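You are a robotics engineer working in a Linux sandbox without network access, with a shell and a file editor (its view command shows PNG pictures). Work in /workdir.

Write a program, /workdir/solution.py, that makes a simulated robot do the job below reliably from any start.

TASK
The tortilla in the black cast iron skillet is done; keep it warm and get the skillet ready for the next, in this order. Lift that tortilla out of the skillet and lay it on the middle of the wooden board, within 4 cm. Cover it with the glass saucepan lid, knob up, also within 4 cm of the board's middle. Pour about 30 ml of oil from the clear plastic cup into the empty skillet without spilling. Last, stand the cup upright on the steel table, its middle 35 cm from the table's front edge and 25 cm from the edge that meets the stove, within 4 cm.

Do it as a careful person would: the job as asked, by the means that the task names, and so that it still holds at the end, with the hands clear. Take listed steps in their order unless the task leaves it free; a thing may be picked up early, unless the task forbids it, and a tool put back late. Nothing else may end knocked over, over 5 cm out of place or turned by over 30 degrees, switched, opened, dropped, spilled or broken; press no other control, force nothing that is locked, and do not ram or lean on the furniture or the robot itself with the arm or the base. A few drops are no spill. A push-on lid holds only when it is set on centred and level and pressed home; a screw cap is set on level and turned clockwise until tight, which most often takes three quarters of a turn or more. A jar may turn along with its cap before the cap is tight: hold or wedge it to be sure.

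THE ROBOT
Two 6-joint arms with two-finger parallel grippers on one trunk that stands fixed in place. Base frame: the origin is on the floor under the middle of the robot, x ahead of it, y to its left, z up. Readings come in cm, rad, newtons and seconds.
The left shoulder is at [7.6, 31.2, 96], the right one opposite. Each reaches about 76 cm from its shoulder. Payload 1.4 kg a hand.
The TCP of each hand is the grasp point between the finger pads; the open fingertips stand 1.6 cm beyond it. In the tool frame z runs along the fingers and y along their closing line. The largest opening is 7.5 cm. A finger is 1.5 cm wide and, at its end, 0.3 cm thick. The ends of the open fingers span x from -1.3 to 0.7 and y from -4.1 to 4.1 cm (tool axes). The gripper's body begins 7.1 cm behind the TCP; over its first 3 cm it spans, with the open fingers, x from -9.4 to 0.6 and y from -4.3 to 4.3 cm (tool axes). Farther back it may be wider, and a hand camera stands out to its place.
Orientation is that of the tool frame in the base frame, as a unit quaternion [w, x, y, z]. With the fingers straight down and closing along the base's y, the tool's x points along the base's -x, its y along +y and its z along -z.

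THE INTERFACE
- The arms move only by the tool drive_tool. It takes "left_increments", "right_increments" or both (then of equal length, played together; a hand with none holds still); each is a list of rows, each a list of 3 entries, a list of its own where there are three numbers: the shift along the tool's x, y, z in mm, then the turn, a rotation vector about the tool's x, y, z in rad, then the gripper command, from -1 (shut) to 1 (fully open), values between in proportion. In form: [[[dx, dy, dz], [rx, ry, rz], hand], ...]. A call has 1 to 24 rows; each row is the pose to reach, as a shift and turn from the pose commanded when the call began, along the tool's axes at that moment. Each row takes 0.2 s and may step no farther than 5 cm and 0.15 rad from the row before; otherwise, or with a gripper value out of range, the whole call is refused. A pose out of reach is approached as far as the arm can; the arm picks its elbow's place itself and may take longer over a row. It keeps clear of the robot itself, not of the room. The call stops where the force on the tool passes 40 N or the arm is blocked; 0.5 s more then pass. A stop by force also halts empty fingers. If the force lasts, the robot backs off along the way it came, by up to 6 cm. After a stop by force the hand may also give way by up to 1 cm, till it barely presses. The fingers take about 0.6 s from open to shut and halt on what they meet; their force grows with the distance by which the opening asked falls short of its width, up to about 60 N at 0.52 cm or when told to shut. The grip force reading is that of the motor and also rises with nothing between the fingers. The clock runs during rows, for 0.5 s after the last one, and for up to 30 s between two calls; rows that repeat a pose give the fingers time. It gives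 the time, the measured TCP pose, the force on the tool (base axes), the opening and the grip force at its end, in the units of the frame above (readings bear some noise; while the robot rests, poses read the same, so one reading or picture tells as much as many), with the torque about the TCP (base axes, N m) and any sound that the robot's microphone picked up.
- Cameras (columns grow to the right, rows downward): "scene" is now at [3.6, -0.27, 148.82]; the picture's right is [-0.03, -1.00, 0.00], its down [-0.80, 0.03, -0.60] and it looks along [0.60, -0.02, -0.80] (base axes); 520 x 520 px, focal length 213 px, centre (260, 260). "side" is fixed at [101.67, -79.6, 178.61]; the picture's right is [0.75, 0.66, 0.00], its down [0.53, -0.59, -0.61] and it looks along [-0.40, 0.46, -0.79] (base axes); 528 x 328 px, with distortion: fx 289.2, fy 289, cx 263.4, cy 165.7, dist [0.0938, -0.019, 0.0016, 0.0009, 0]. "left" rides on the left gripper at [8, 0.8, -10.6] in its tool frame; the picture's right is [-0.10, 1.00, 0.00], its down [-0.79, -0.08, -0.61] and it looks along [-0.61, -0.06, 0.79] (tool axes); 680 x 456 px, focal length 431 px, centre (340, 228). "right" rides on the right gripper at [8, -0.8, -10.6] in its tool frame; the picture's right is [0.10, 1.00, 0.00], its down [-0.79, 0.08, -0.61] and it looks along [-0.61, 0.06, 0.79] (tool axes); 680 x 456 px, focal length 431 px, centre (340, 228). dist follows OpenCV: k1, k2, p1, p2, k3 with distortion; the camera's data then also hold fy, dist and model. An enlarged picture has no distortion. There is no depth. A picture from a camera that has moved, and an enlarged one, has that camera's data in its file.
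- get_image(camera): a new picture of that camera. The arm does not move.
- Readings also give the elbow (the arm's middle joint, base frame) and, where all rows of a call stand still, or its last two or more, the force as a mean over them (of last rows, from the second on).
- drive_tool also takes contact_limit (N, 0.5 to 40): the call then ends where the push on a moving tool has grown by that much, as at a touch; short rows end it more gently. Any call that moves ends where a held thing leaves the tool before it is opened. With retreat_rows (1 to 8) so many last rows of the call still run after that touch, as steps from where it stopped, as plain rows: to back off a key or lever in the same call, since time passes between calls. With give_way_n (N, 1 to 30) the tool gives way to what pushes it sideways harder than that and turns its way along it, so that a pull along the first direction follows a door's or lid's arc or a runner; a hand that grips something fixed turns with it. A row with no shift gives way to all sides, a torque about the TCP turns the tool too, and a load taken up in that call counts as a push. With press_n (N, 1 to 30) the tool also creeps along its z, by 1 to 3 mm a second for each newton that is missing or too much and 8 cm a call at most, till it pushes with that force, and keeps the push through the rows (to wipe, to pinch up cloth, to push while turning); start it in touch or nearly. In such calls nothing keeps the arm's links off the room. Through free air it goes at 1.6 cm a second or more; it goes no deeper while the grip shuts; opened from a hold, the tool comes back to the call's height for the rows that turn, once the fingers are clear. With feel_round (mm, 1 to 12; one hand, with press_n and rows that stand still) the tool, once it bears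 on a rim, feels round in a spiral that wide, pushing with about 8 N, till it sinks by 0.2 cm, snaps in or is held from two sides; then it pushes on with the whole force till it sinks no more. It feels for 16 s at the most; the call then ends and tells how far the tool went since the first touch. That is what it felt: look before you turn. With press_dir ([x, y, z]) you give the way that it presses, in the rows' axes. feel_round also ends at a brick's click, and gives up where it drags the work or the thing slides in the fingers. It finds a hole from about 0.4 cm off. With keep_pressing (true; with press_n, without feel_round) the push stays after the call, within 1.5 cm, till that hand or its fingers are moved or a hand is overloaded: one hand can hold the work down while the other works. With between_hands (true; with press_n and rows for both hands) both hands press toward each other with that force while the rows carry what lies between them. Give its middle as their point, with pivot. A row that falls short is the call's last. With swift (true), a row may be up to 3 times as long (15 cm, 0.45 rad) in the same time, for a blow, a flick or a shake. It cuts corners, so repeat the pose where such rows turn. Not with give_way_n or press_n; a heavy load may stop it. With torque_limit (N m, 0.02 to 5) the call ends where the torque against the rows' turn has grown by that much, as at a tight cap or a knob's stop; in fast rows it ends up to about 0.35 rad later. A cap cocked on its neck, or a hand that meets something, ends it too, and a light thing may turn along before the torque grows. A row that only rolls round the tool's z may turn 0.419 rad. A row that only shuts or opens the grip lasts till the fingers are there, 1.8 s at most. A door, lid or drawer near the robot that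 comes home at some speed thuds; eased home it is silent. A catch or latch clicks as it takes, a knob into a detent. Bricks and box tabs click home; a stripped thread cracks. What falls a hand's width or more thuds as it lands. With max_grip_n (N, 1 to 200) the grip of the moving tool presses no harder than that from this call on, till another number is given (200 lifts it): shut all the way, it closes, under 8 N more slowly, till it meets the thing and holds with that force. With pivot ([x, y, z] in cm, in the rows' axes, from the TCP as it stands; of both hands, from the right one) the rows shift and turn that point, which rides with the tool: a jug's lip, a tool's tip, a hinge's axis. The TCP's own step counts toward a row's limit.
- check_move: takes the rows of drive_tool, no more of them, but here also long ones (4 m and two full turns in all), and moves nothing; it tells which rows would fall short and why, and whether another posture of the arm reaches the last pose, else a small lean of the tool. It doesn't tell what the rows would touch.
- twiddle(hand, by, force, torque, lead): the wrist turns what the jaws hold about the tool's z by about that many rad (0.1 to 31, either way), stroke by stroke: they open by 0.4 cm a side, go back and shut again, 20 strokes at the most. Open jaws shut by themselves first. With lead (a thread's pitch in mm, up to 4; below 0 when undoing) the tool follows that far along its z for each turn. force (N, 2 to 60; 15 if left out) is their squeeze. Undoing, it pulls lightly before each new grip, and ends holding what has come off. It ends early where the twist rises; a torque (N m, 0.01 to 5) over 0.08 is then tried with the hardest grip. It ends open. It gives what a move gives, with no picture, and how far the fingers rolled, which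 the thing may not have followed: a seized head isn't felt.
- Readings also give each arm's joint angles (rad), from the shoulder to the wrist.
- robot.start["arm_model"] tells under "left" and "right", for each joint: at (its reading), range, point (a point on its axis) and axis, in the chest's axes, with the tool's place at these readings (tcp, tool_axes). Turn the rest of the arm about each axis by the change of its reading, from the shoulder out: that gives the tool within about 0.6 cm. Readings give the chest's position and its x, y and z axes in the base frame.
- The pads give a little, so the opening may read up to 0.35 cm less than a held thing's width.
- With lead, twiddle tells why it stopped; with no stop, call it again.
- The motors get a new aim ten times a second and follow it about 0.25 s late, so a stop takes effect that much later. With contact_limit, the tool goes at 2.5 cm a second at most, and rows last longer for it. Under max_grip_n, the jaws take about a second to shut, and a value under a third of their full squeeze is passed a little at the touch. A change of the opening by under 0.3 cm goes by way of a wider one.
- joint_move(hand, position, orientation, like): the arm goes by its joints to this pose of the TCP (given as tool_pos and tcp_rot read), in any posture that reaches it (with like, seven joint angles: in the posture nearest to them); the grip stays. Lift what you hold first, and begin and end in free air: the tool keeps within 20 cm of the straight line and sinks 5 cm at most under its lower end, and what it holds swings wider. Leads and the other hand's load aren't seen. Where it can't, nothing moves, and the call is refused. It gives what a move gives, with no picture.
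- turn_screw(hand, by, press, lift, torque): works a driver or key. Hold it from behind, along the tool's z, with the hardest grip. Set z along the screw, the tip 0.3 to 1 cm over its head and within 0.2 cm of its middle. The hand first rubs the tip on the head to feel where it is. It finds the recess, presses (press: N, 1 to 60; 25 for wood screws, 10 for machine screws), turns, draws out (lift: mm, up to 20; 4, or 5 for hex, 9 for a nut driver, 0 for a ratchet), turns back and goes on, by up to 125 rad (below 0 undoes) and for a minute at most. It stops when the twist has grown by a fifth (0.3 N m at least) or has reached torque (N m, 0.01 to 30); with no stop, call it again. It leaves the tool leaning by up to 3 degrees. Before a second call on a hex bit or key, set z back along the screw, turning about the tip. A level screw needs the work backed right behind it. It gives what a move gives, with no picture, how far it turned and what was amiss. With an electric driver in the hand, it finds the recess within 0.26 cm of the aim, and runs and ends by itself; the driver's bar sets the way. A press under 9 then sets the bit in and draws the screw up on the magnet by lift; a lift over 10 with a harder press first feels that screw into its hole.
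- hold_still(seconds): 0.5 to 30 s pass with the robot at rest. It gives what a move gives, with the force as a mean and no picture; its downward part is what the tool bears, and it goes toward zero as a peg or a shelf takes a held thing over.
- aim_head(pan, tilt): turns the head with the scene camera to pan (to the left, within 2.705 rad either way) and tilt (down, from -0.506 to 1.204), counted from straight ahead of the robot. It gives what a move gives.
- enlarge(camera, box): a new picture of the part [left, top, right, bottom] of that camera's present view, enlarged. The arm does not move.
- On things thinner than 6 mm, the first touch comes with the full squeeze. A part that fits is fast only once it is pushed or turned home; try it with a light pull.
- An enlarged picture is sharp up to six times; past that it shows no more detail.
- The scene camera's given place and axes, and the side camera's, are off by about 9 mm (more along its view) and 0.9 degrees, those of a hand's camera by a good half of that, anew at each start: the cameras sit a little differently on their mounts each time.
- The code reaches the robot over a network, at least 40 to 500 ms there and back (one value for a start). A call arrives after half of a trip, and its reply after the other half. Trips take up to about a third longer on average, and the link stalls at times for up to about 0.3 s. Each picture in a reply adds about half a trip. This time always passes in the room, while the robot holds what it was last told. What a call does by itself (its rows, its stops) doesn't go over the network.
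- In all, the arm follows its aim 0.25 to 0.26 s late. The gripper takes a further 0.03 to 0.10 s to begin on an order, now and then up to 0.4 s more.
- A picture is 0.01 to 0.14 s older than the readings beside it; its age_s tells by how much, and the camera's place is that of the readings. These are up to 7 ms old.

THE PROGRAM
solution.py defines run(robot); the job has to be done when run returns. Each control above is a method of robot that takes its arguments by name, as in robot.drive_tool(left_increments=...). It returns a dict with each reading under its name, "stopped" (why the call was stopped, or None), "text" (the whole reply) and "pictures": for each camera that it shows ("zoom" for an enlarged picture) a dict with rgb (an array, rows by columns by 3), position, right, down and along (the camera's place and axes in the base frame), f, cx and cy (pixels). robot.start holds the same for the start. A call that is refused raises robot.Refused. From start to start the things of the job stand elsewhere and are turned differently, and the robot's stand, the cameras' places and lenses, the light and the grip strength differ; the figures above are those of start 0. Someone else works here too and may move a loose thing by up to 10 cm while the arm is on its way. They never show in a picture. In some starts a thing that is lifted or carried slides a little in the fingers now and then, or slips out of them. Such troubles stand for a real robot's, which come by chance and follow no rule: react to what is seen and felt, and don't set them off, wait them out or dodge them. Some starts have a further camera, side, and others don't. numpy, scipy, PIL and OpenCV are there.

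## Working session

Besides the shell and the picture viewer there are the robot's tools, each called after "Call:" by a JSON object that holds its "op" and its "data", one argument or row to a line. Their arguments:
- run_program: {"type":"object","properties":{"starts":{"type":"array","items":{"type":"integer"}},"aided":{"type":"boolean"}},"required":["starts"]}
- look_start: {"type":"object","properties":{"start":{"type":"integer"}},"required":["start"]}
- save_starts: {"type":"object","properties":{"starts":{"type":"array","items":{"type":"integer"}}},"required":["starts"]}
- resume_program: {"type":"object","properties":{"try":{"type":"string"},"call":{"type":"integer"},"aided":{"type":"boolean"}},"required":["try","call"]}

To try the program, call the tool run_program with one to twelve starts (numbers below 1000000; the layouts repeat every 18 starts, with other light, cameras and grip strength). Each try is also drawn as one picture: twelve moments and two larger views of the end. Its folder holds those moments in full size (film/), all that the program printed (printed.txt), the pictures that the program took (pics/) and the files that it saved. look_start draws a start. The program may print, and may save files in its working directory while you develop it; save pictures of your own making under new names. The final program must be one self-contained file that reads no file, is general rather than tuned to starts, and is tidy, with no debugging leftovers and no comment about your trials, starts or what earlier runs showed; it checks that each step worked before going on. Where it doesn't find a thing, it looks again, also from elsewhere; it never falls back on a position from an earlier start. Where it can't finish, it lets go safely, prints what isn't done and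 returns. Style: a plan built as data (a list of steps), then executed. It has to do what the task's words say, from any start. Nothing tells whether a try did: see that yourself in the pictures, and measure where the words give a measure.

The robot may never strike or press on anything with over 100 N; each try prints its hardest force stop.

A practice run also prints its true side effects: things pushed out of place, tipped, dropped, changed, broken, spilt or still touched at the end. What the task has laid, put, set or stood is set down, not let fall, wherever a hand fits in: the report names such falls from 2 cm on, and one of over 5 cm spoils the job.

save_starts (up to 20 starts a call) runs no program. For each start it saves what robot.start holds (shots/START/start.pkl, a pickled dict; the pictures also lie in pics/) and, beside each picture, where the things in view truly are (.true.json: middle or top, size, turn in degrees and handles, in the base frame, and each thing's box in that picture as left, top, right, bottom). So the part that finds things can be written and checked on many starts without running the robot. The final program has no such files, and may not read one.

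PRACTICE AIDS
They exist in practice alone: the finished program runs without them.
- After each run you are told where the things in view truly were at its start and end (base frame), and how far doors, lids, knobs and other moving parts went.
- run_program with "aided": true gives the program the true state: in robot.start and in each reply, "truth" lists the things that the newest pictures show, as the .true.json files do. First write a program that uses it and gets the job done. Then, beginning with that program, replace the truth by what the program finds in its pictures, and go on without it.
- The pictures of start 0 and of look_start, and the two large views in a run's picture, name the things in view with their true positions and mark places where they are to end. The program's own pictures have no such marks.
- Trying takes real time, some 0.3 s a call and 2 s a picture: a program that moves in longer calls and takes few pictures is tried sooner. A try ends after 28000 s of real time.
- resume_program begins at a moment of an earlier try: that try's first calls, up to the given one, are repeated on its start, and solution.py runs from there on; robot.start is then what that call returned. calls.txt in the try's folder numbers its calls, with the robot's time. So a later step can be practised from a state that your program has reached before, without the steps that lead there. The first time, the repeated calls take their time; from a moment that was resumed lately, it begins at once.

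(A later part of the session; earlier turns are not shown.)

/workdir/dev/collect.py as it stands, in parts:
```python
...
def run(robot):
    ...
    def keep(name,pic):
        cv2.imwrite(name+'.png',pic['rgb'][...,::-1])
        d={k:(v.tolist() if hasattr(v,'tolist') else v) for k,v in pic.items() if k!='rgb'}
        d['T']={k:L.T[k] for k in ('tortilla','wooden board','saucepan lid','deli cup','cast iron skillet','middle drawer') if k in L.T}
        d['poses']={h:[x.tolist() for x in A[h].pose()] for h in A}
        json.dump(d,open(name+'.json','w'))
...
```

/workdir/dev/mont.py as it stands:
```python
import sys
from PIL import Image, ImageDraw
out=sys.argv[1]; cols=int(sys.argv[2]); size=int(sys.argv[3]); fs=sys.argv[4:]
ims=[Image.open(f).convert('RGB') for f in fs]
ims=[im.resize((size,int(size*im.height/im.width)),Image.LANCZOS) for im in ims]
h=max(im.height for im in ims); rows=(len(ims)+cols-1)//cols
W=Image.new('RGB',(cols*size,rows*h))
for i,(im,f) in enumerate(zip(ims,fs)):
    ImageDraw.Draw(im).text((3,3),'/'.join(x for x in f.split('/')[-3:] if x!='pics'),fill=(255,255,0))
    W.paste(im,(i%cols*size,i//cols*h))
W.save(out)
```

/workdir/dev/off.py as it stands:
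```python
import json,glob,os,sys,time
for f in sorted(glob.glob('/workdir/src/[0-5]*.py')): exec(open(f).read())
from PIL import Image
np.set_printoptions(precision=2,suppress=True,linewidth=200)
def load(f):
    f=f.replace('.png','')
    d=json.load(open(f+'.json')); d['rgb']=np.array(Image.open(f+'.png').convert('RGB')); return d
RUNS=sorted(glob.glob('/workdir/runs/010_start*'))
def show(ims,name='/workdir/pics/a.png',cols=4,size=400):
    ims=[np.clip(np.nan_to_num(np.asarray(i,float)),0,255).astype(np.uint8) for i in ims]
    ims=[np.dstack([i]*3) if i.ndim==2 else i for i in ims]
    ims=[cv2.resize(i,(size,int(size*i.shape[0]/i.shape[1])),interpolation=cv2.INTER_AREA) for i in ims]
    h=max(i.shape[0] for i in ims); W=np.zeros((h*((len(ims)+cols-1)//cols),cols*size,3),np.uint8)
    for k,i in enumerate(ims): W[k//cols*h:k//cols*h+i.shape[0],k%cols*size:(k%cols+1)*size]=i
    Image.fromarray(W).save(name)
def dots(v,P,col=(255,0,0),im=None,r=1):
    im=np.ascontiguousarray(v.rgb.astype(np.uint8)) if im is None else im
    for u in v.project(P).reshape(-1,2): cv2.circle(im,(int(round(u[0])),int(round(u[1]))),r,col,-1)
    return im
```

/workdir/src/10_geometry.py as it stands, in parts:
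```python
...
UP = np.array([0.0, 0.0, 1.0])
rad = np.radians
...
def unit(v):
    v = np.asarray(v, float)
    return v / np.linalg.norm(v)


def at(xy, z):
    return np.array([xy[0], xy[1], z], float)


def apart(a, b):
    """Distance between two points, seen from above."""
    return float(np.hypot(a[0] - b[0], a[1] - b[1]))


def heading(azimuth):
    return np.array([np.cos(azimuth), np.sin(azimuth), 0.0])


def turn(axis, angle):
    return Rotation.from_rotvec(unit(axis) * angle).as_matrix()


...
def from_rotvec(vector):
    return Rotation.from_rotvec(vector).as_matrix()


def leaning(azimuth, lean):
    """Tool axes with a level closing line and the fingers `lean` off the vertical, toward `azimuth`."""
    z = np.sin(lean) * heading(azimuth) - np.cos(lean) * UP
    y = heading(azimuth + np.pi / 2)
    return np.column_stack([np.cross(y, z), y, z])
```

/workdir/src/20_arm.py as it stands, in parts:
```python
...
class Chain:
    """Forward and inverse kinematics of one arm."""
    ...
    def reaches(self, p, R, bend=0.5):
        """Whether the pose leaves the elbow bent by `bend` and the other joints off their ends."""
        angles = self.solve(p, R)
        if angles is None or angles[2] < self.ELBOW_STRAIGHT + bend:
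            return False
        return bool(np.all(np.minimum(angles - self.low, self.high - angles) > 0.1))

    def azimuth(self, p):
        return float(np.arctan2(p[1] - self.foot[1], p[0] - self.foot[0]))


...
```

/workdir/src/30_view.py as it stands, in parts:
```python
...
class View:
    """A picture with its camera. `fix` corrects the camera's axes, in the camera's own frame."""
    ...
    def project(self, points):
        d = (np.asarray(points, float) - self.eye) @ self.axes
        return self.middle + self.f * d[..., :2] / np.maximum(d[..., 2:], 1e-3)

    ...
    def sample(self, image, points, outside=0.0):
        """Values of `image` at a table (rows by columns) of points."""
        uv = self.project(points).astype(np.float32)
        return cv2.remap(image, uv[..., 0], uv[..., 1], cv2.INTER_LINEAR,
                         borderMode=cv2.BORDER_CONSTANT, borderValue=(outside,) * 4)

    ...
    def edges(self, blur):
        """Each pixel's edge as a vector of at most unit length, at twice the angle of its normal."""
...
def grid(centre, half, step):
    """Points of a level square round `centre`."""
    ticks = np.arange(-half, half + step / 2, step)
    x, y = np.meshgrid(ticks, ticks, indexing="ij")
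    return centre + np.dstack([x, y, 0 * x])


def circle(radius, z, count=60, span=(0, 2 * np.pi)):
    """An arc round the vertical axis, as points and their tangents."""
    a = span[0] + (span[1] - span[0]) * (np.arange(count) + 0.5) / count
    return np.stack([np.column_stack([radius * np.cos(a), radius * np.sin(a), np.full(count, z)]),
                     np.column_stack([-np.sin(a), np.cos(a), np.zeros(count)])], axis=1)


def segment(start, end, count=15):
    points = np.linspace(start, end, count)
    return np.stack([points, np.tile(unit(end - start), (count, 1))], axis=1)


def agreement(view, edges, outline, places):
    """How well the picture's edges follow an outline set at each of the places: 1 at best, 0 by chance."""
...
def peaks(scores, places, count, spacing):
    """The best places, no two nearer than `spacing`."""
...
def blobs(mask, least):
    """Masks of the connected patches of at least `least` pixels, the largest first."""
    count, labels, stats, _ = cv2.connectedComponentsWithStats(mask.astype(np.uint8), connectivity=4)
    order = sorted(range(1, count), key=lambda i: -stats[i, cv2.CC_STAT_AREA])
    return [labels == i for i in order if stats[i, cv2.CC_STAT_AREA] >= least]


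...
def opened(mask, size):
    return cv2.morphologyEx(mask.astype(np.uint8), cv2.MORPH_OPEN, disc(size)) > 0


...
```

View /workdir/pics/a.png

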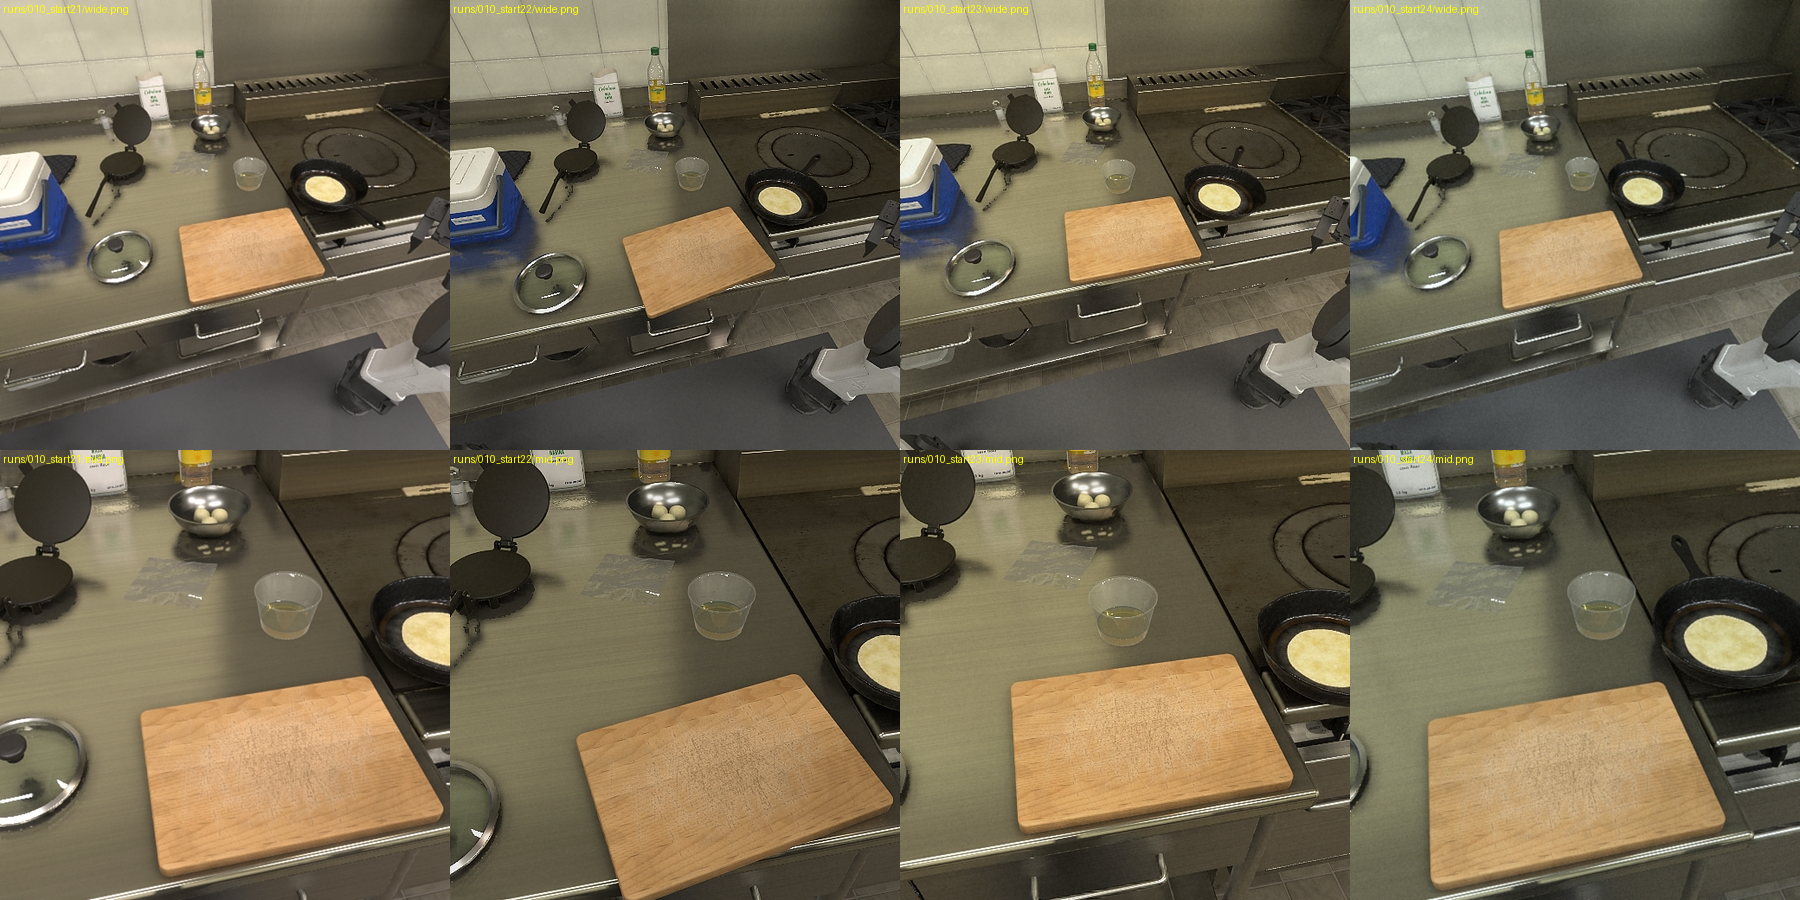

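```bash
cd /workdir && cat > src/40_things.py <<'EOF'
# ---------------------------------------------------------------- finding things

TABLE_TOP = 90.0
BOARD_SIZE, BOARD_TOP = np.array([25.0, 36.0]), TABLE_TOP + 2.2
TORTILLA_RADIUS = 7.0
SKILLET_RADIUS, SKILLET_HEIGHT, SKILLET_FLOOR = 12.6, 4.8, TABLE_TOP + 0.5
LID_RADIUS, KNOB_RADIUS, KNOB_HEIGHT = 9.0, 2.17, 5.2
CUP_RADIUS, CUP_FOOT_RADIUS, CUP_HEIGHT = 5.8, 4.3, 7.7

OUTLINES = {
    "tortilla": circle(TORTILLA_RADIUS, 0.1),
    "skillet": np.concatenate([circle(SKILLET_RADIUS, SKILLET_HEIGHT, 80), circle(10.3, 0.5, 40)]),
    "lid": np.concatenate([circle(LID_RADIUS, 1.0), circle(KNOB_RADIUS, KNOB_HEIGHT, 24)]),
    "cup": np.concatenate([circle(CUP_RADIUS, CUP_HEIGHT - 0.1), circle(4.6, 1.8, 30)]),
}
EOF
cat > dev/t1.py <<'EOF'
exec(open('/workdir/dev/off.py').read())
names={'tortilla':'tortilla','skillet':'tortilla','lid':'saucepan lid','cup':'deli cup'}
ims=[]
for r in RUNS:
    d=load(r+'/wide'); v=View(d); t=time.time(); E=v.edges(0.8)
    im=None
    for n,z in (('tortilla',90.5),('skillet',90),('lid',90),('cup',90)):
        x,y=np.meshgrid(np.arange(28,95,0.5),np.arange(-75,50,0.5),indexing='ij'); P=np.dstack([x,y,z+0*x])
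        S=agreement(v,E,OUTLINES[n],P); pk=peaks(S,P,4,5)
        T=np.array(d['T'][names[n]]['centre'])
        print(r[-2:],n,[(tuple(np.round(p[:2]-T[:2],1).tolist()),round(float(agreement(v,E,OUTLINES[n],p[None])[0]),2)) for p in pk],round(time.time()-t,1))
EOF
python3 dev/t1.py
```

```text
21 tortilla [((-0.2, 0.7), 0.99), ((18.8, 22.7), 0.78), ((-13.2, 69.7), 0.64), ((24.8, 69.7), 0.48)] 0.4
21 skillet [((-0.2, 1.2), 0.72), ((-10.2, 4.7), 0.37), ((-21.7, 31.7), 0.35), ((-1.7, 6.2), 0.34)] 1.1
21 lid [((-0.5, 0.0), 0.73), ((12.5, -66.5), 0.6), ((11.0, -71.5), 0.48), ((42.5, 1.5), 0.4)] 1.6
21 cup [((-0.6, 0.7), 0.67), ((-17.1, -18.8), 0.61), ((-29.6, 42.7), 0.46), ((-8.6, -26.3), 0.38)] 2.1
22 tortilla [((-0.3, -0.4), 0.99), ((25.2, 23.1), 0.68), ((-14.8, 71.6), 0.62), ((31.7, 65.6), 0.43)] 0.3
22 skillet [((-0.3, -0.9), 0.7), ((-5.8, 1.1), 0.39), ((22.7, -14.9), 0.35), ((-4.3, -3.9), 0.34)] 1.0
22 lid [((0.8, -1.1), 0.7), ((13.8, -75.1), 0.61), ((17.8, -72.1), 0.39), ((23.8, 20.9), 0.34)] 1.5
22 cup [((0.4, -1.0), 0.66), ((-22.6, -21.5), 0.58), ((-35.6, 42.0), 0.45), ((-4.1, 68.0), 0.36)] 2.0
23 tortilla [((1.0, -0.6), 0.97), ((-10.0, 74.4), 0.67), ((24.0, 29.4), 0.55), ((1.5, -5.6), 0.4)] 0.3
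23 skillet [((0.5, -1.1), 0.73), ((-1.5, 4.4), 0.41), ((3.5, 2.9), 0.35), ((-12.5, 78.4), 0.34)] 1.0
23 lid [((1.5, -0.9), 0.68), ((10.0, -77.4), 0.65), ((14.0, -74.4), 0.45), ((15.0, -79.9), 0.34)] 1.5
23 cup [((1.3, -1.1), 0.62), ((-19.7, -28.1), 0.56), ((-29.7, 38.4), 0.42), ((21.3, 35.4), 0.36)] 2.0
24 tortilla [((0.8, -0.5), 0.98), ((19.3, 16.5), 0.64), ((-13.7, 66.0), 0.61), ((27.8, 65.0), 0.4)] 0.3
24 skillet [((0.8, -1.0), 0.67), ((-3.2, -4.0), 0.33), ((-9.2, 0.0), 0.31), ((-22.2, 26.5), 0.3)] 1.0
24 lid [((13.4, -70.0), 0.61), ((-0.6, -1.5), 0.58), ((13.4, -65.0), 0.45), ((42.9, -1.5), 0.39)] 1.5
24 cup [((0.3, -0.5), 0.62), ((-16.2, -15.5), 0.51), ((-27.7, 42.5), 0.41), ((14.3, 11.5), 0.36)] 2.0
26 tortilla [((1.6, -0.5), 0.96), ((21.6, 22.0), 0.71), ((-9.4, 69.5), 0.6), ((9.1, -11.5), 0.4)] 0.3
26 skillet [((1.1, -0.5), 0.69), ((-4.4, 0.5), 0.38), ((2.1, 4.5), 0.37), ((-4.4, 5.5), 0.35)] 1.0
26 lid [((1.4, -0.3), 0.64), ((10.4, -70.3), 0.61), ((-11.6, -63.8), 0.32), ((-24.6, -24.3), 0.31)] 1.5
26 cup [((1.5, -0.5), 0.57), ((-16.5, -20.0), 0.52), ((-25.0, 40.5), 0.41), ((-6.5, -25.0), 0.32)] 2.0
27 tortilla [((-1.9, -1.0), 0.98), ((21.6, 18.0), 0.68), ((-13.9, 76.5), 0.6), ((31.6, 68.5), 0.46)] 0.3
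27 skillet [((-2.4, -1.0), 0.73), ((-3.4, 4.0), 0.39), ((-6.9, -3.5), 0.38), ((13.6, -21.0), 0.33)] 1.1
27 lid [((0.2, -0.2), 0.65), ((10.2, -78.7), 0.62), ((12.7, -74.2), 0.36), ((22.7, 21.3), 0.35)] 1.5
27 cup [((-0.8, -1.3), 0.63), ((-21.8, -17.8), 0.57), ((-30.8, 50.7), 0.41), ((-13.8, -25.3), 0.39)] 2.0
32 tortilla [((1.3, -0.4), 0.98), ((33.8, 18.1), 0.68), ((-10.2, 68.6), 0.66), ((37.3, 68.6), 0.45)] 0.3
32 skillet [((1.3, -1.4), 0.67), ((3.8, 3.1), 0.41), ((-1.2, 5.1), 0.37), ((-3.7, -1.4), 0.35)] 1.0
32 lid [((1.1, 0.3), 0.74), ((9.6, -69.7), 0.69), ((13.6, -66.7), 0.45), ((14.6, -71.7), 0.33)] 1.5
32 cup [((2.1, -0.3), 0.61), ((-27.4, -16.3), 0.54), ((-37.4, 44.7), 0.45), ((15.6, 13.7), 0.43)] 2.0
37 tortilla [((-0.1, 0.7), 0.98), ((-25.6, 66.2), 0.54), ((9.9, 37.2), 0.4), ((27.4, 67.7), 0.38)] 0.3
37 skillet [((-0.6, 0.7), 0.64), ((-10.1, 4.7), 0.35), ((-2.6, 5.7), 0.31), ((-21.6, 29.2), 0.3)] 1.0
37 lid [((-0.3, 0.5), 0.74), ((24.7, -63.0), 0.6), ((21.7, -67.0), 0.38), ((30.7, -63.5), 0.28)] 1.5
37 cup [((-0.2, 0.7), 0.55), ((-9.2, -31.8), 0.54), ((24.8, -2.8), 0.39), ((-31.7, 25.7), 0.37)] 2.0
```

```bash
cd /workdir && python3 dev/mont.py pics/a.png 4 450 runs/010_start*/pan.png
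```

```text
(no output)
```

View /workdir/pics/a.png

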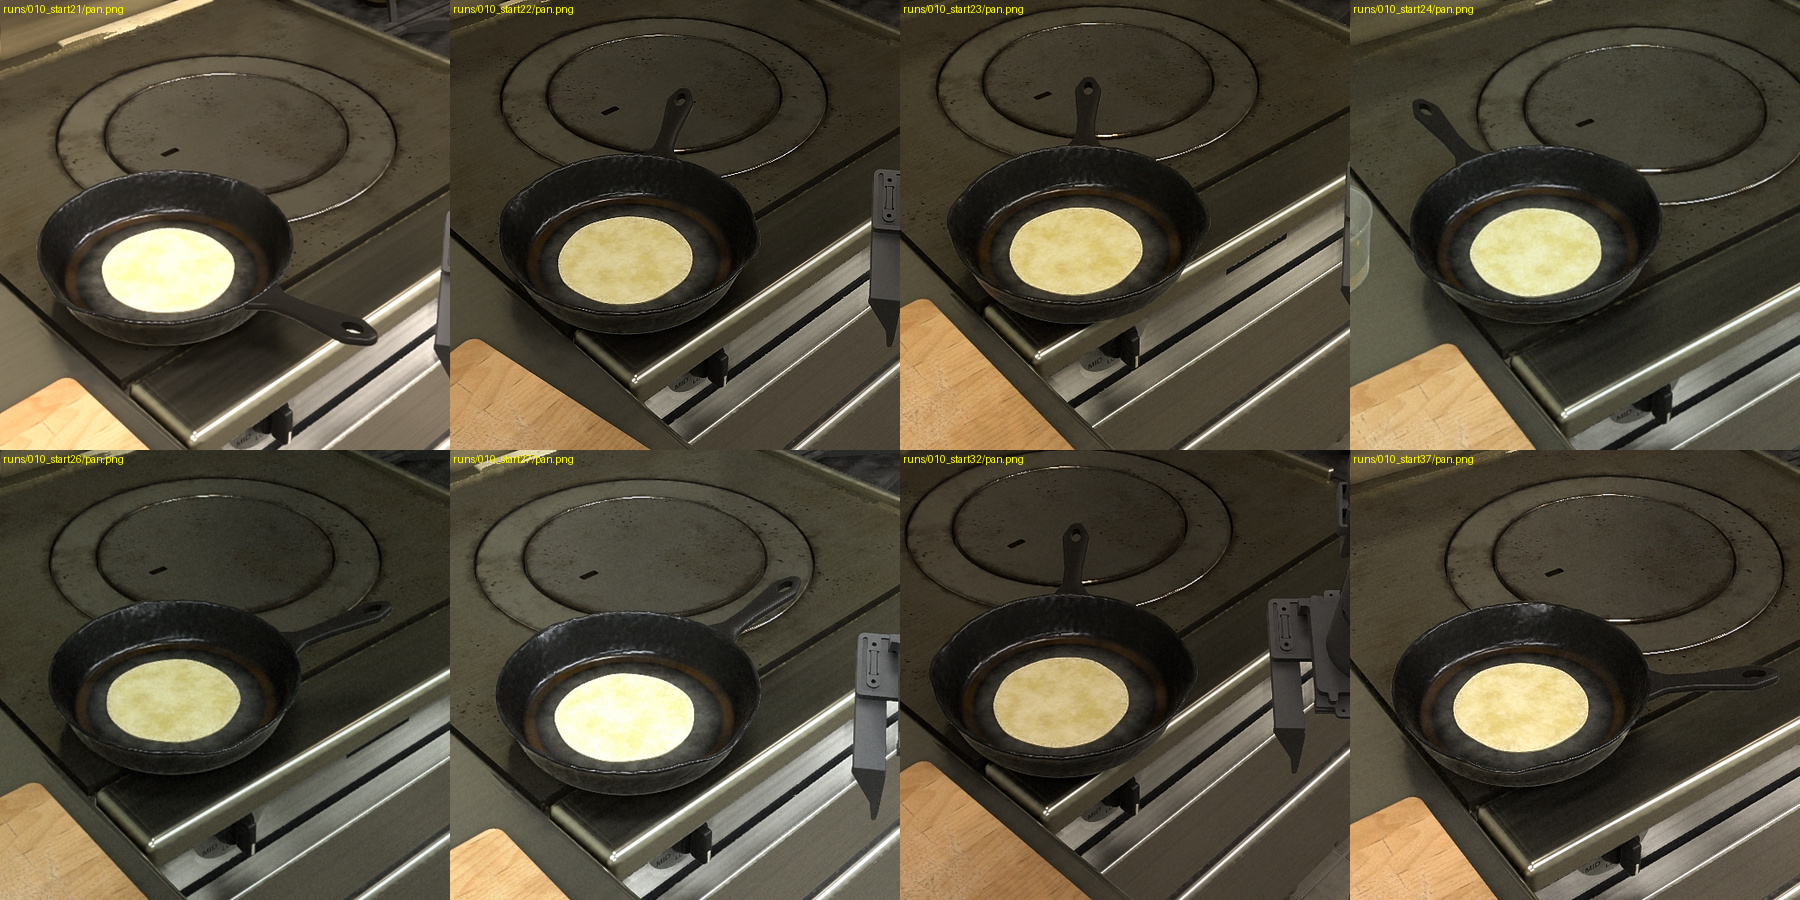

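```bash
cd /workdir && cat > dev/t2.py <<'EOF'
exec(open('/workdir/dev/off.py').read())
def best(v,E,o,c,half=2.5,step=0.1):
    P=grid(c,half,step); S=agreement(v,E,o,P); w=np.maximum(S-0.9*S.max(),0); return (P*w[...,None]).sum((0,1))/w.sum(),S.max()
ims=[]
acc=0
Rr=np.arange(9,14,0.1); Z=np.arange(0,6,0.1)
for r in RUNS:
    d=load(r+'/pan'); v=View(d); E=v.edges(1.5)
    T=np.array(d['T']['tortilla']['centre']); c,s=best(v,E,OUTLINES['tortilla'],at(T,90.5)); c[2]=90
    S=np.array([[agreement(v,E,circle(a,z),c[None])[0] for z in Z] for a in Rr]); acc=acc+S/len(RUNS)
    k=np.unravel_index(S.argmax(),S.shape); print(r[-2:],c-T,round(s,2),Rr[k[0]],Z[k[1]],S.max())
    a=rad(d['T']['cast iron skillet']['turn_deg'] if 'turn_deg' in d['T']['cast iron skillet'] else 0)
print(d['T']['cast iron skillet'])
from scipy.ndimage import maximum_filter
for i,j in zip(*np.nonzero((acc==maximum_filter(acc,5))&(acc>0.3))): print(Rr[i],Z[j],acc[i,j])
# fingertip pictures
for r in RUNS:
    d=load(r+'/tip_right'); v=View(d); p,R=map(np.array,d['poses']['right'])
    ims.append(dots(v,np.array([p+1.6*R[:,2],p]),r=3))
show(ims)
EOF
python3 dev/t2.py
```

```text
21 [-0.18  0.53 -0.6 ] 0.98 12.699999999999987 4.800000000000001 0.750671309319508
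22 [-0.03 -0.97 -0.6 ] 0.98 10.899999999999993 0.4 0.729271976674718
23 [ 0.93 -1.51 -0.6 ] 0.98 10.899999999999993 0.4 0.7385147350357195
24 [ 0.16 -1.07 -0.6 ] 0.97 10.399999999999995 1.8 0.7398771399945762
26 [ 1.61 -1.26 -0.6 ] 0.94 9.299999999999999 0.1 0.6633724336440928
27 [-1.04 -0.22 -0.6 ] 0.95 11.099999999999993 0.4 0.6911846760375461
32 [ 1.66 -0.91 -0.6 ] 0.87 11.299999999999992 0.7000000000000001 0.7349815659486839
37 [ 0.09  0.77 -0.6 ] 0.97 12.999999999999986 4.4 0.7340553392370985
{'name': 'cast iron skillet', 'centre': [58.2, -46.0, 93.4], 'size': [38.3, 25.7, 6.8], 'yaw': -129.0, 'tilt': 0, 'foot_top_z': [90.0, 96.8]}
9.0 0.8 0.6410767702477453
9.0 2.4000000000000004 0.5308615355817283
9.299999999999999 0.4 0.642919867746682
10.199999999999996 1.5 0.5713045114127454
10.599999999999994 0.0 0.6181955653689377
10.999999999999993 0.5 0.6057659729574635
12.999999999999986 4.7 0.5955704593713304
```

View /workdir/pics/a.png

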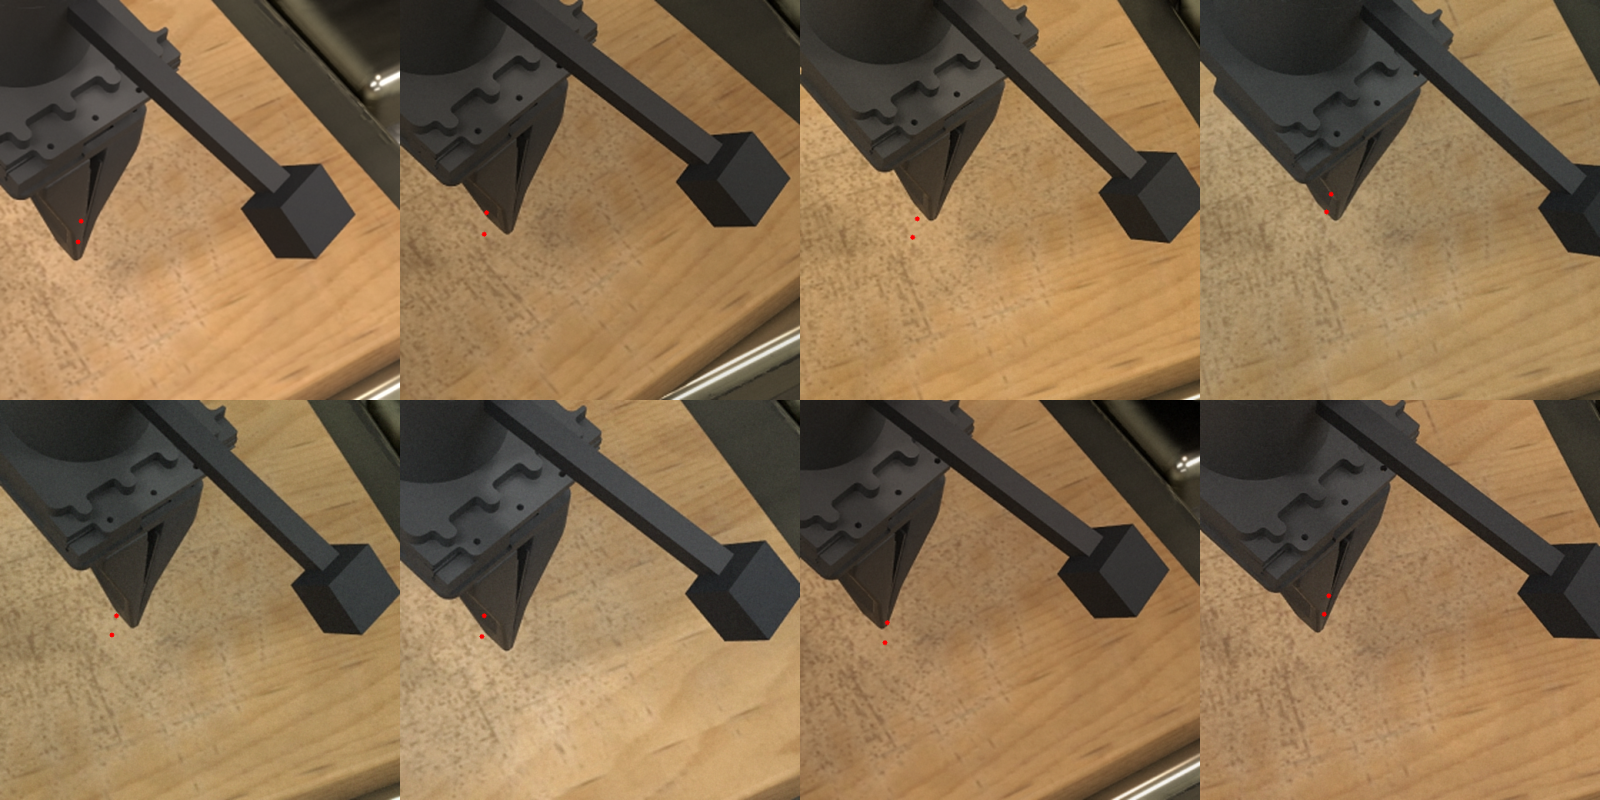

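```bash
cd /workdir && cat > src/40_things.py <<'EOF'
# ---------------------------------------------------------------- finding things in a picture

TABLE_TOP = 90.0
BOARD_SIZE, BOARD_TOP = np.array([25.0, 36.0]), TABLE_TOP + 2.2
TORTILLA_RADIUS = 7.0
SKILLET_RADIUS, SKILLET_HEIGHT, SKILLET_FLOOR = 12.9, 4.7, TABLE_TOP + 0.5
HANDLE_END, HANDLE_HEIGHT = 25.4, 6.8
LID_RADIUS, KNOB_RADIUS, KNOB_HEIGHT = 9.0, 2.17, 5.2
CUP_RADIUS, CUP_FOOT_RADIUS, CUP_HEIGHT = 5.8, 4.3, 7.7
FINGER_TIP = np.array([0.7, 0.0, 1.6])


def rectangle(size):
    corners = [at(size * signs / 2, 0) for signs in np.array([(1, 1), (1, -1), (-1, -1), (-1, 1)])]
    return np.concatenate([segment(a, b, 22)[1:-1] for a, b in zip(corners, corners[1:] + corners[:1])])


OUTLINES = {
    "board": rectangle(BOARD_SIZE),
    "tortilla": circle(TORTILLA_RADIUS, 0.1),
    "skillet": np.concatenate([circle(SKILLET_RADIUS, SKILLET_HEIGHT, 100), circle(10.9, 0.5, 30)]),
    "lid": np.concatenate([circle(LID_RADIUS, 1.0), circle(KNOB_RADIUS, KNOB_HEIGHT, 30)]),
    "cup": np.concatenate([circle(CUP_RADIUS, CUP_HEIGHT - 0.1), circle(4.6, 1.8, 30)]),
}


def turned(outline, angle):
    return outline @ turn(UP, angle).T


def match(view, edges, outline, guess, half):
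    """The place within `half` cm of the guess at which the outline fits best, and how well it does."""
    places = grid(guess, half, 0.3)
    scores = agreement(view, edges, outline, places)
    places = grid(places.reshape(-1, 3)[scores.argmax()], 0.7, 0.07)
    scores = agreement(view, edges, outline, places)
    weights = np.maximum(scores - scores.max() + 0.08, 0)
    return np.tensordot(weights, places, 2) / weights.sum(), float(scores.max())


def wood(view, places):
    """How much redder than its surroundings the picture is at these places."""
    logs = view.logs(1.0)
    redness = logs[..., 0] - logs[..., 1]
    return view.sample(redness - np.median(redness), places)


def spot_boards(view, centre, half):
    """Middle and turn of each board-sized patch of wood."""
    step = 0.5
    places = grid(at(centre, BOARD_TOP - 1), half, step)
    found = []
    for patch in blobs(opened(wood(view, places) > 0.08, 7), 0.4 * BOARD_SIZE.prod() / step ** 2):
        middle, sides, angle = cv2.minAreaRect(places[patch][:, :2].astype(np.float32))
        angle = rad(angle) + (np.pi / 2 if sides[0] > sides[1] else 0)
        found.append((at(middle, BOARD_TOP), (angle + np.pi / 2) % np.pi - np.pi / 2))
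    return found


def handle_direction(view, edges, skillet):
    sides = np.concatenate([segment(np.array([14.5, y, 5.0]), np.array([23.5, y, 6.5])) for y in (-1.3, 1.3)])
    angles = rad(np.arange(0, 360, 1.5))
    scores = [agreement(view, edges, turned(sides, a), skillet[None])[0] for a in angles]
    return float(angles[np.argmax(gaussian_filter(scores, 1, mode="wrap"))])


def first_edge(view, start, outward, length):
    """The first straight edge of the table top beyond `start`, as a point on it and its outward normal."""
    brightness = view.logs().mean(2)
    across, along = np.arange(0, 32, 0.1), np.linspace(-length / 2, length / 2, 80)
    trials = []
    for angle in outward + rad(np.arange(-6, 6.1, 0.5)):
        places = start + across[:, None, None] * heading(angle) + along[:, None] * heading(angle + np.pi / 2)
        strip = view.sample(brightness, places, np.nan)
        steps = np.abs(np.median(np.nan_to_num(strip[5:] - strip[:-5]), axis=1))
        trials.append(((steps ** 2).sum(), angle, steps))
    _, angle, steps = max(trials, key=lambda trial: trial[0])
    strong = np.flatnonzero(steps > 0.22)
    if len(strong) == 0:
        return None
    return start + (across[strong[0]] + 0.4) * heading(angle), heading(angle)


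def spot_fingertip(view, p, R):
    """The pixel of the tip of the shut fingers, which stand dark before the board."""
    tip = p + R @ FINGER_TIP
    pixel, scale = view.project(tip), view.scale(tip)
    way = unit(pixel - view.project(p - 2 * R[:, 2]))
    brightness = view.logs(1.5)[..., 0]
    rows, columns = np.nonzero(opened(brightness < np.percentile(brightness, 80) - 0.55, 5))
    offsets = (np.column_stack([columns, rows]) - pixel) / scale
    ahead, aside = offsets @ way, offsets @ [-way[1], way[0]]
    near = (np.abs(ahead) < 3) & (np.abs(aside) < 2.6)
    if near.sum() < 0.3 * scale ** 2:
        return None
    end = near & (ahead > ahead[near].max() - 0.12)
    if np.ptp(aside[end]) > 0.9 or ahead[end].max() > 2.8 or np.abs(aside[end]).max() > 2.4:
        return None
    return pixel + scale * offsets[end].mean(0)


EOF
cat > dev/t3.py <<'EOF'
exec(open('/workdir/dev/off.py').read())
for r in RUNS:
    d=load(r+'/tip_right'); v=View(d); p,R=map(np.array,d['poses']['right'])
    px=spot_fingertip(v,p,R)
    seen=unit(v.ray(px))@v.axes; true=unit(p+R@FINGER_TIP-v.eye)@v.axes
    fix=from_rotvec(np.cross(seen,true)); out=[]
    C=lambda n: np.array(d['T'][n]['centre'])
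    for pic,n,tn,z in (('pan','tortilla','tortilla',90.5),('pan','skillet','tortilla',90),('lid','lid','saucepan lid',90),('cup','cup','deli cup',90)):
        d=load(r+'/'+pic); v=View(d,fix); E=v.edges(1.5)
        c,s=match(v,E,OUTLINES[n],at(C(tn),z),6); out.append(f'{n} {(c-C(tn))[:2]} {s:.2f}')
        if n=='skillet': out.append('h%.0f'%((np.degrees(handle_direction(v,E,c))-d['T']['cast iron skillet']['yaw']+180)%360-180))
    d=load(r+'/wide'); v=View(d,fix); B=spot_boards(v,(55,-12),50)
    d=load(r+'/board'); v2=View(d,fix); E=v2.edges(1.5)
    (c,s),a=max(((match(v2,E,turned(OUTLINES['board'],a),B[0][0],3),a) for a in B[0][1]+rad(np.arange(-4,5))),key=lambda t:t[0][1])
    print(r[-2:],*out,'board',len(B),(B[0][0]-C('wooden board'))[:2],(c-C('wooden board'))[:2],round(s,2),round(np.degrees(a)-d['T']['wooden board']['yaw'])%180-90)
    for pic in ('wide','mid'):
        v=View(load(r+'/'+pic),fix)
        f=first_edge(v,at(c+[4,38,0],90),np.pi,36); s=first_edge(v,at(c+[32,4,0],90),-np.pi/2,34)
        print('     ',pic,f and (f[0]-[0,0,90],f[1]),s and (s[0]-[0,0,90],s[1]))
EOF
python3 dev/t3.py
```

```text
21 tortilla [-0.42 -0.24] 0.98 skillet [-0.55 -0.01] 0.72 h-2 lid [-0.02 -0.33] 0.83 cup [-0.43 -0.21] 0.80 board 1 [ 0.  -0.5] [-0.49 -0.2 ] 0.95 0
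      wide (array([31.01, 19.8 ,  0.  ]), array([-1.,  0.,  0.])) (array([ 75.51, -39.2 ,   0.  ]), array([ 0., -1.,  0.]))
      mid None (array([ 75.51, -39.3 ,   0.  ]), array([ 0., -1.,  0.]))
22 tortilla [-0.44  0.19] 0.99 skillet [-0.7  -0.12] 0.73 h-1 lid [-0.21 -0.28] 0.83 cup [-0.76  0.09] 0.76 board 1 [-0.38 -0.32] [-0.77  0.16] 0.86 0
      wide (array([31.33, 21.88,  0.  ]), array([-1.  ,  0.01,  0.  ])) (array([ 73.3 , -38.64,   0.  ]), array([-0.01, -1.  ,  0.  ]))
      mid None (array([ 73.53, -38.74,   0.  ]), array([ 0., -1.,  0.]))
23 tortilla [-0.77  0.39] 0.98 skillet [-0.97  0.18] 0.66 h-62 lid [-0.66 -0.51] 0.72 cup [-1.15  0.02] 0.68 board 1 [-0.25 -0.25] [-1.06  0.19] 0.85 0
      wide (array([36.34, 25.46,  0.  ]), array([-1.  ,  0.02,  0.  ])) (array([ 79.94, -33.61,   0.  ]), array([ 0., -1.,  0.]))
      mid None (array([ 79.94, -33.61,   0.  ]), array([ 0., -1.,  0.]))
24 tortilla [-0.34 -0.97] 0.98 skillet [-0.22 -1.23] 0.70 h1 lid [ 0.46 -0.45] 0.76 cup [-0.19 -0.9 ] 0.69 board 1 [ 0.5  -1.25] [-0.48 -0.62] 0.85 1
      wide (array([30.92, 29.24,  0.  ]), array([-1.  , -0.01,  0.  ])) (array([ 75.74, -29.62,   0.  ]), array([ 0.01, -1.  ,  0.  ]))
      mid None (array([ 75.74, -29.92,   0.  ]), array([ 0.01, -1.  ,  0.  ]))
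26 tortilla [0.45 0.32] 0.98 skillet [0.11 0.25] 0.68 h-1 lid [-0.34  0.43] 0.74 cup [-0.04  0.58] 0.69 board 1 [0.5  0.25] [-0.31  0.63] 0.85 0
      wide (array([36.29, 25.63,  0.  ]), array([-1.,  0.,  0.])) (array([ 80.69, -33.07,   0.  ]), array([ 0., -1.,  0.]))
      mid None (array([ 80.69, -33.17,   0.  ]), array([ 0., -1.,  0.]))
27 tortilla [-0.57  0.24] 0.95 skillet [-1.15  0.17] 0.72 h-2 lid [-0.24 -0.51] 0.79 cup [-0.53 -0.09] 0.79 board 1 [-0.46 -0.22] [-0.47  0.01] 0.96 -1
      wide (array([31.33, 22.26,  0.  ]), array([-1.  ,  0.03,  0.  ])) (array([ 72.35, -39.59,   0.  ]), array([-0.02, -1.  ,  0.  ]))
      mid None (array([ 72.35, -39.49,   0.  ]), array([-0.02, -1.  ,  0.  ]))
32 tortilla [-0.56  0.09] 0.98 skillet [-0.62 -0.29] 0.73 h-58 lid [-0.4  -0.32] 0.84 cup [-0.54 -0.18] 0.80 board 1 [-0.5 -0.5] [-0.62 -0.05] 0.97 0
      wide (array([30.98, 20.09,  0.  ]), array([-1.  ,  0.01,  0.  ])) (array([ 75.15, -39.35,   0.  ]), array([-0.01, -1.  ,  0.  ]))
      mid None (array([ 75.15, -39.35,   0.  ]), array([-0.01, -1.  ,  0.  ]))
37 tortilla [-0.29 -0.23] 0.98 skillet [-0.63 -0.13] 0.68 h-2 lid [-0.07 -0.38] 0.84 cup [-0.17 -0.36] 0.78 board 1 [ 0.  -0.5] [-0.42 -0.25] 0.97 0
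      wide (array([30.88, 29.75,  0.  ]), array([-1.,  0.,  0.])) (array([ 75.36, -29.55,   0.  ]), array([-0.01, -1.  ,  0.  ]))
      mid None (array([ 75.36, -29.65,   0.  ]), array([-0.01, -1.  ,  0.  ]))
```

```bash
cd /workdir && cat > dev/t4.py <<'EOF'
exec(open('/workdir/dev/off.py').read())
data=[]
for r in RUNS:
    d=load(r+'/pan'); v=View(d); E=v.edges(1.5)
    c,s=match(v,E,OUTLINES['tortilla'],at(d['T']['tortilla']['centre'],90.5),4); c[2]=90
    data.append((v,E,c,rad(d['T']['cast iron skillet']['yaw'])))
def out(q):
    a,b,za,zb,e=q
    return np.concatenate([segment(np.array([15,s*a,za]),np.array([22.5,s*b,zb]),12) for s in (-1,1)]+[segment(np.array([23,s*b,zb]),np.array([25.2,s*0.6,e]),4) for s in (-1,1)])
def cost(q): return -np.mean([max(agreement(v,E,turned(out(q),a+rad(k)),c[None])[0] for k in (-1,0,1)) for v,E,c,a in data])
q=minimize(cost,[0.9,1.5,4.8,6.3,6.6],method='Nelder-Mead'); print(q.x,q.fun)
A=rad(np.arange(0,360,1.0))
for v,E,c,a in data:
    S=np.array([agreement(v,E,turned(out(q.x),k),c[None])[0] for k in A]); far=np.abs((A-a+np.pi)%(2*np.pi)-np.pi)>0.15
    print(S[~far].max(),S[far].max())
EOF
python3 dev/t4.py
```

```text
[0.87 1.45 4.74 5.7  6.42] -0.6759521418016823
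0.7432282695720908 0.42940034643634944
0.7106040886775131 0.4340499937847737
0.6693106263957844 0.48401406013988846
0.8283179847329442 0.45375232491587614
0.8329613364616871 0.6042657930246687
0.8366868598464385 0.5150933200359568
0.5298779559497936 0.45259891636222427
0.8172122585421102 0.43632810475211764
```

```bash
cd /workdir && cat > dev/t5.py <<'EOF'
exec(open('/workdir/dev/off.py').read())
import pickle
CAM=np.array([8,-0.8,-10.6])
def cloud(T):
    b=np.array(T['wooden board']['centre']); a=rad(T['wooden board']['yaw'])
    x,y=np.meshgrid(np.linspace(-18,18,25),np.linspace(-12.5,12.5,18)); B=at(b,92.2)+np.column_stack([x.ravel(),y.ravel(),0*x.ravel()])@turn(UP,a).T
    lid=np.concatenate([circle(9,1.5)[:,0],circle(6,2.8)[:,0],circle(2.2,5.8)[:,0]])+at(b,92.3)
    s=at(T['tortilla']['centre'],90); h=rad(T['cast iron skillet']['yaw'])
    pan=np.concatenate([circle(13,4.8)[:,0]]+[turned(segment(np.array([13,y,4.8]),np.array([25.4,y,6.8])),h)[:,0] for y in(-1.4,1.4)])+s
    return np.concatenate([B,lid,pan])
def clear(C,p,R):
    c=p+R@CAM; d=c-C; d[:,2]=np.maximum(d[:,2],0); return min(np.linalg.norm(d,axis=1).min(),c[2]-90)
def wall(c,az,lean):
    u=heading(az); v=heading(az+np.pi/2); return at(c,96.7)+5.45*v+0.7*u, turn(u,rad(-10))@leaning(az,lean)
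for s in range(18):
    st=pickle.load(open(f'/workdir/shots/{s}/start.pkl','rb')); ch=Chain(st['arm_model']['right'],np.array(st['chest position']))
    T={}
    for f in glob.glob(f'/workdir/shots/{s}/**/*.true.json',recursive=True):
        j=json.load(open(f)); j=j['things'] if isinstance(j,dict) and 'things' in j else j
        for t in j: T[t['name']]=t
    C=cloud(T); b=T['wooden board']['centre']; goal=np.array([70,-10.]) if b[0]>48 else np.array([65,-5.]) if b[1]>-10 else np.array([65,-15.])
    cup=T['deli cup']['centre']; row=[]
    for lean in (45,50,55,60,65,70):
        res=[]
        for c in (cup,goal):
            best=(0,None)
            for o in range(-30,61,10):
                p,R=wall(c,ch.azimuth(c)+rad(o),rad(lean))
                k=clear(C,p,R)
                if min(k,4.5)-abs(o-5)*0.003>best[0] and ch.reaches(p,R,0.2) and ch.reaches(p+4*UP,R,0.1): best=(min(k,4.5)-abs(o-5)*0.003,o)
            res.append('%.1f@%s'%best if best[1] is not None else '-')
        row.append(f'{lean}: '+'/'.join(res))
    print(s,'r%.0f'%apart(cup,ch.foot),goal,' | '.join(row))
EOF
python3 dev/t5.py
```

```text
0 r66 [65. -5.] 45: -/- | 50: -/4.4@40 | 55: 4.4@50/4.1@40 | 60: 4.2@50/3.8@60 | 65: 3.9@60/3.3@60 | 70: 2.9@50/2.8@60
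1 r64 [65. -5.] 45: -/- | 50: 4.4@40/4.4@40 | 55: 4.1@40/4.1@40 | 60: 3.8@60/3.9@60 | 65: 3.2@60/3.3@60 | 70: 2.8@60/2.8@60
2 r66 [65. -5.] 45: -/- | 50: -/4.4@40 | 55: 4.4@30/4.1@40 | 60: 4.4@40/3.9@60 | 65: 4.0@50/3.3@60 | 70: 2.9@-20/2.8@60
3 r68 [ 65. -15.] 45: -/4.4@30 | 50: -/4.4@50 | 55: -/4.1@60 | 60: 4.5@10/3.0@-20 | 65: 4.1@0/2.1@60 | 70: 3.0@0/1.5@60
4 r68 [ 65. -15.] 45: -/4.5@10 | 50: -/4.4@40 | 55: -/4.2@40 | 60: 4.5@10/3.1@-20 | 65: 4.1@0/2.1@-30 | 70: 3.0@0/1.4@60
5 r68 [ 70. -10.] 45: -/- | 50: -/- | 55: -/3.5@40 | 60: 3.0@20/3.0@40 | 65: 2.6@50/1.9@50 | 70: 2.2@50/2.0@60
6 r69 [65. -5.] 45: -/- | 50: -/4.4@40 | 55: -/4.1@40 | 60: 4.5@20/3.9@60 | 65: 4.1@10/3.3@60 | 70: 3.0@0/2.8@60
7 r65 [65. -5.] 45: -/- | 50: 4.4@30/4.4@40 | 55: 4.4@50/4.1@40 | 60: 3.9@50/3.8@60 | 65: 3.9@60/3.3@60 | 70: 2.9@50/2.8@60
8 r69 [ 70. -10.] 45: -/- | 50: -/- | 55: -/3.5@40 | 60: 3.1@30/3.0@40 | 65: 2.6@40/1.9@50 | 70: 2.9@50/2.0@60
9 r66 [ 65. -15.] 45: -/4.5@10 | 50: -/4.4@30 | 55: 4.5@10/4.4@50 | 60: 4.5@0/4.3@60 | 65: 4.1@0/3.9@60 | 70: 3.0@0/2.8@60
10 r67 [65. -5.] 45: -/- | 50: -/4.4@40 | 55: 4.4@30/4.1@40 | 60: 4.4@50/3.9@60 | 65: 4.0@50/3.3@60 | 70: 2.9@40/2.8@60
11 r66 [65. -5.] 45: -/- | 50: -/4.4@40 | 55: 4.4@40/4.1@40 | 60: 4.4@50/3.8@60 | 65: 4.0@50/3.3@60 | 70: 2.9@50/2.8@60
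12 r66 [65. -5.] 45: -/- | 50: -/4.4@40 | 55: 4.4@30/4.1@40 | 60: 4.4@50/3.9@60 | 65: 4.0@50/3.3@60 | 70: 2.9@40/2.8@60
13 r64 [65. -5.] 45: -/- | 50: 4.5@20/4.4@40 | 55: 4.4@50/4.1@40 | 60: 3.8@50/3.9@60 | 65: 3.5@60/3.3@60 | 70: 2.9@50/2.8@60
14 r71 [ 65. -15.] 45: -/4.4@30 | 50: -/4.4@50 | 55: -/4.1@60 | 60: -/3.0@-20 | 65: 4.1@20/2.1@60 | 70: 3.0@10/1.5@60
15 r61 [65. -5.] 45: 4.5@10/- | 50: 4.5@20/4.4@40 | 55: 4.2@30/4.1@40 | 60: 3.1@30/3.9@60 | 65: 2.0@10/3.3@60 | 70: 1.5@60/2.8@60
16 r65 [65. -5.] 45: -/- | 50: 4.4@30/4.4@40 | 55: 4.2@30/4.1@40 | 60: 3.4@40/3.8@60 | 65: 3.1@40/3.3@60 | 70: 2.9@40/2.8@60
17 r61 [65. -5.] 45: 4.5@10/- | 50: 4.5@20/4.4@40 | 55: 4.2@30/4.1@40 | 60: 3.1@30/3.9@60 | 65: 2.0@10/3.3@60 | 70: 1.5@60/2.8@60
```

```bash
cd /workdir && python3 dev/mont.py pics/a.png 3 600 runs/010_start2[347]/lidhand.png runs/010_start2[347]/lidhover.png
```

```text
(no output)
```

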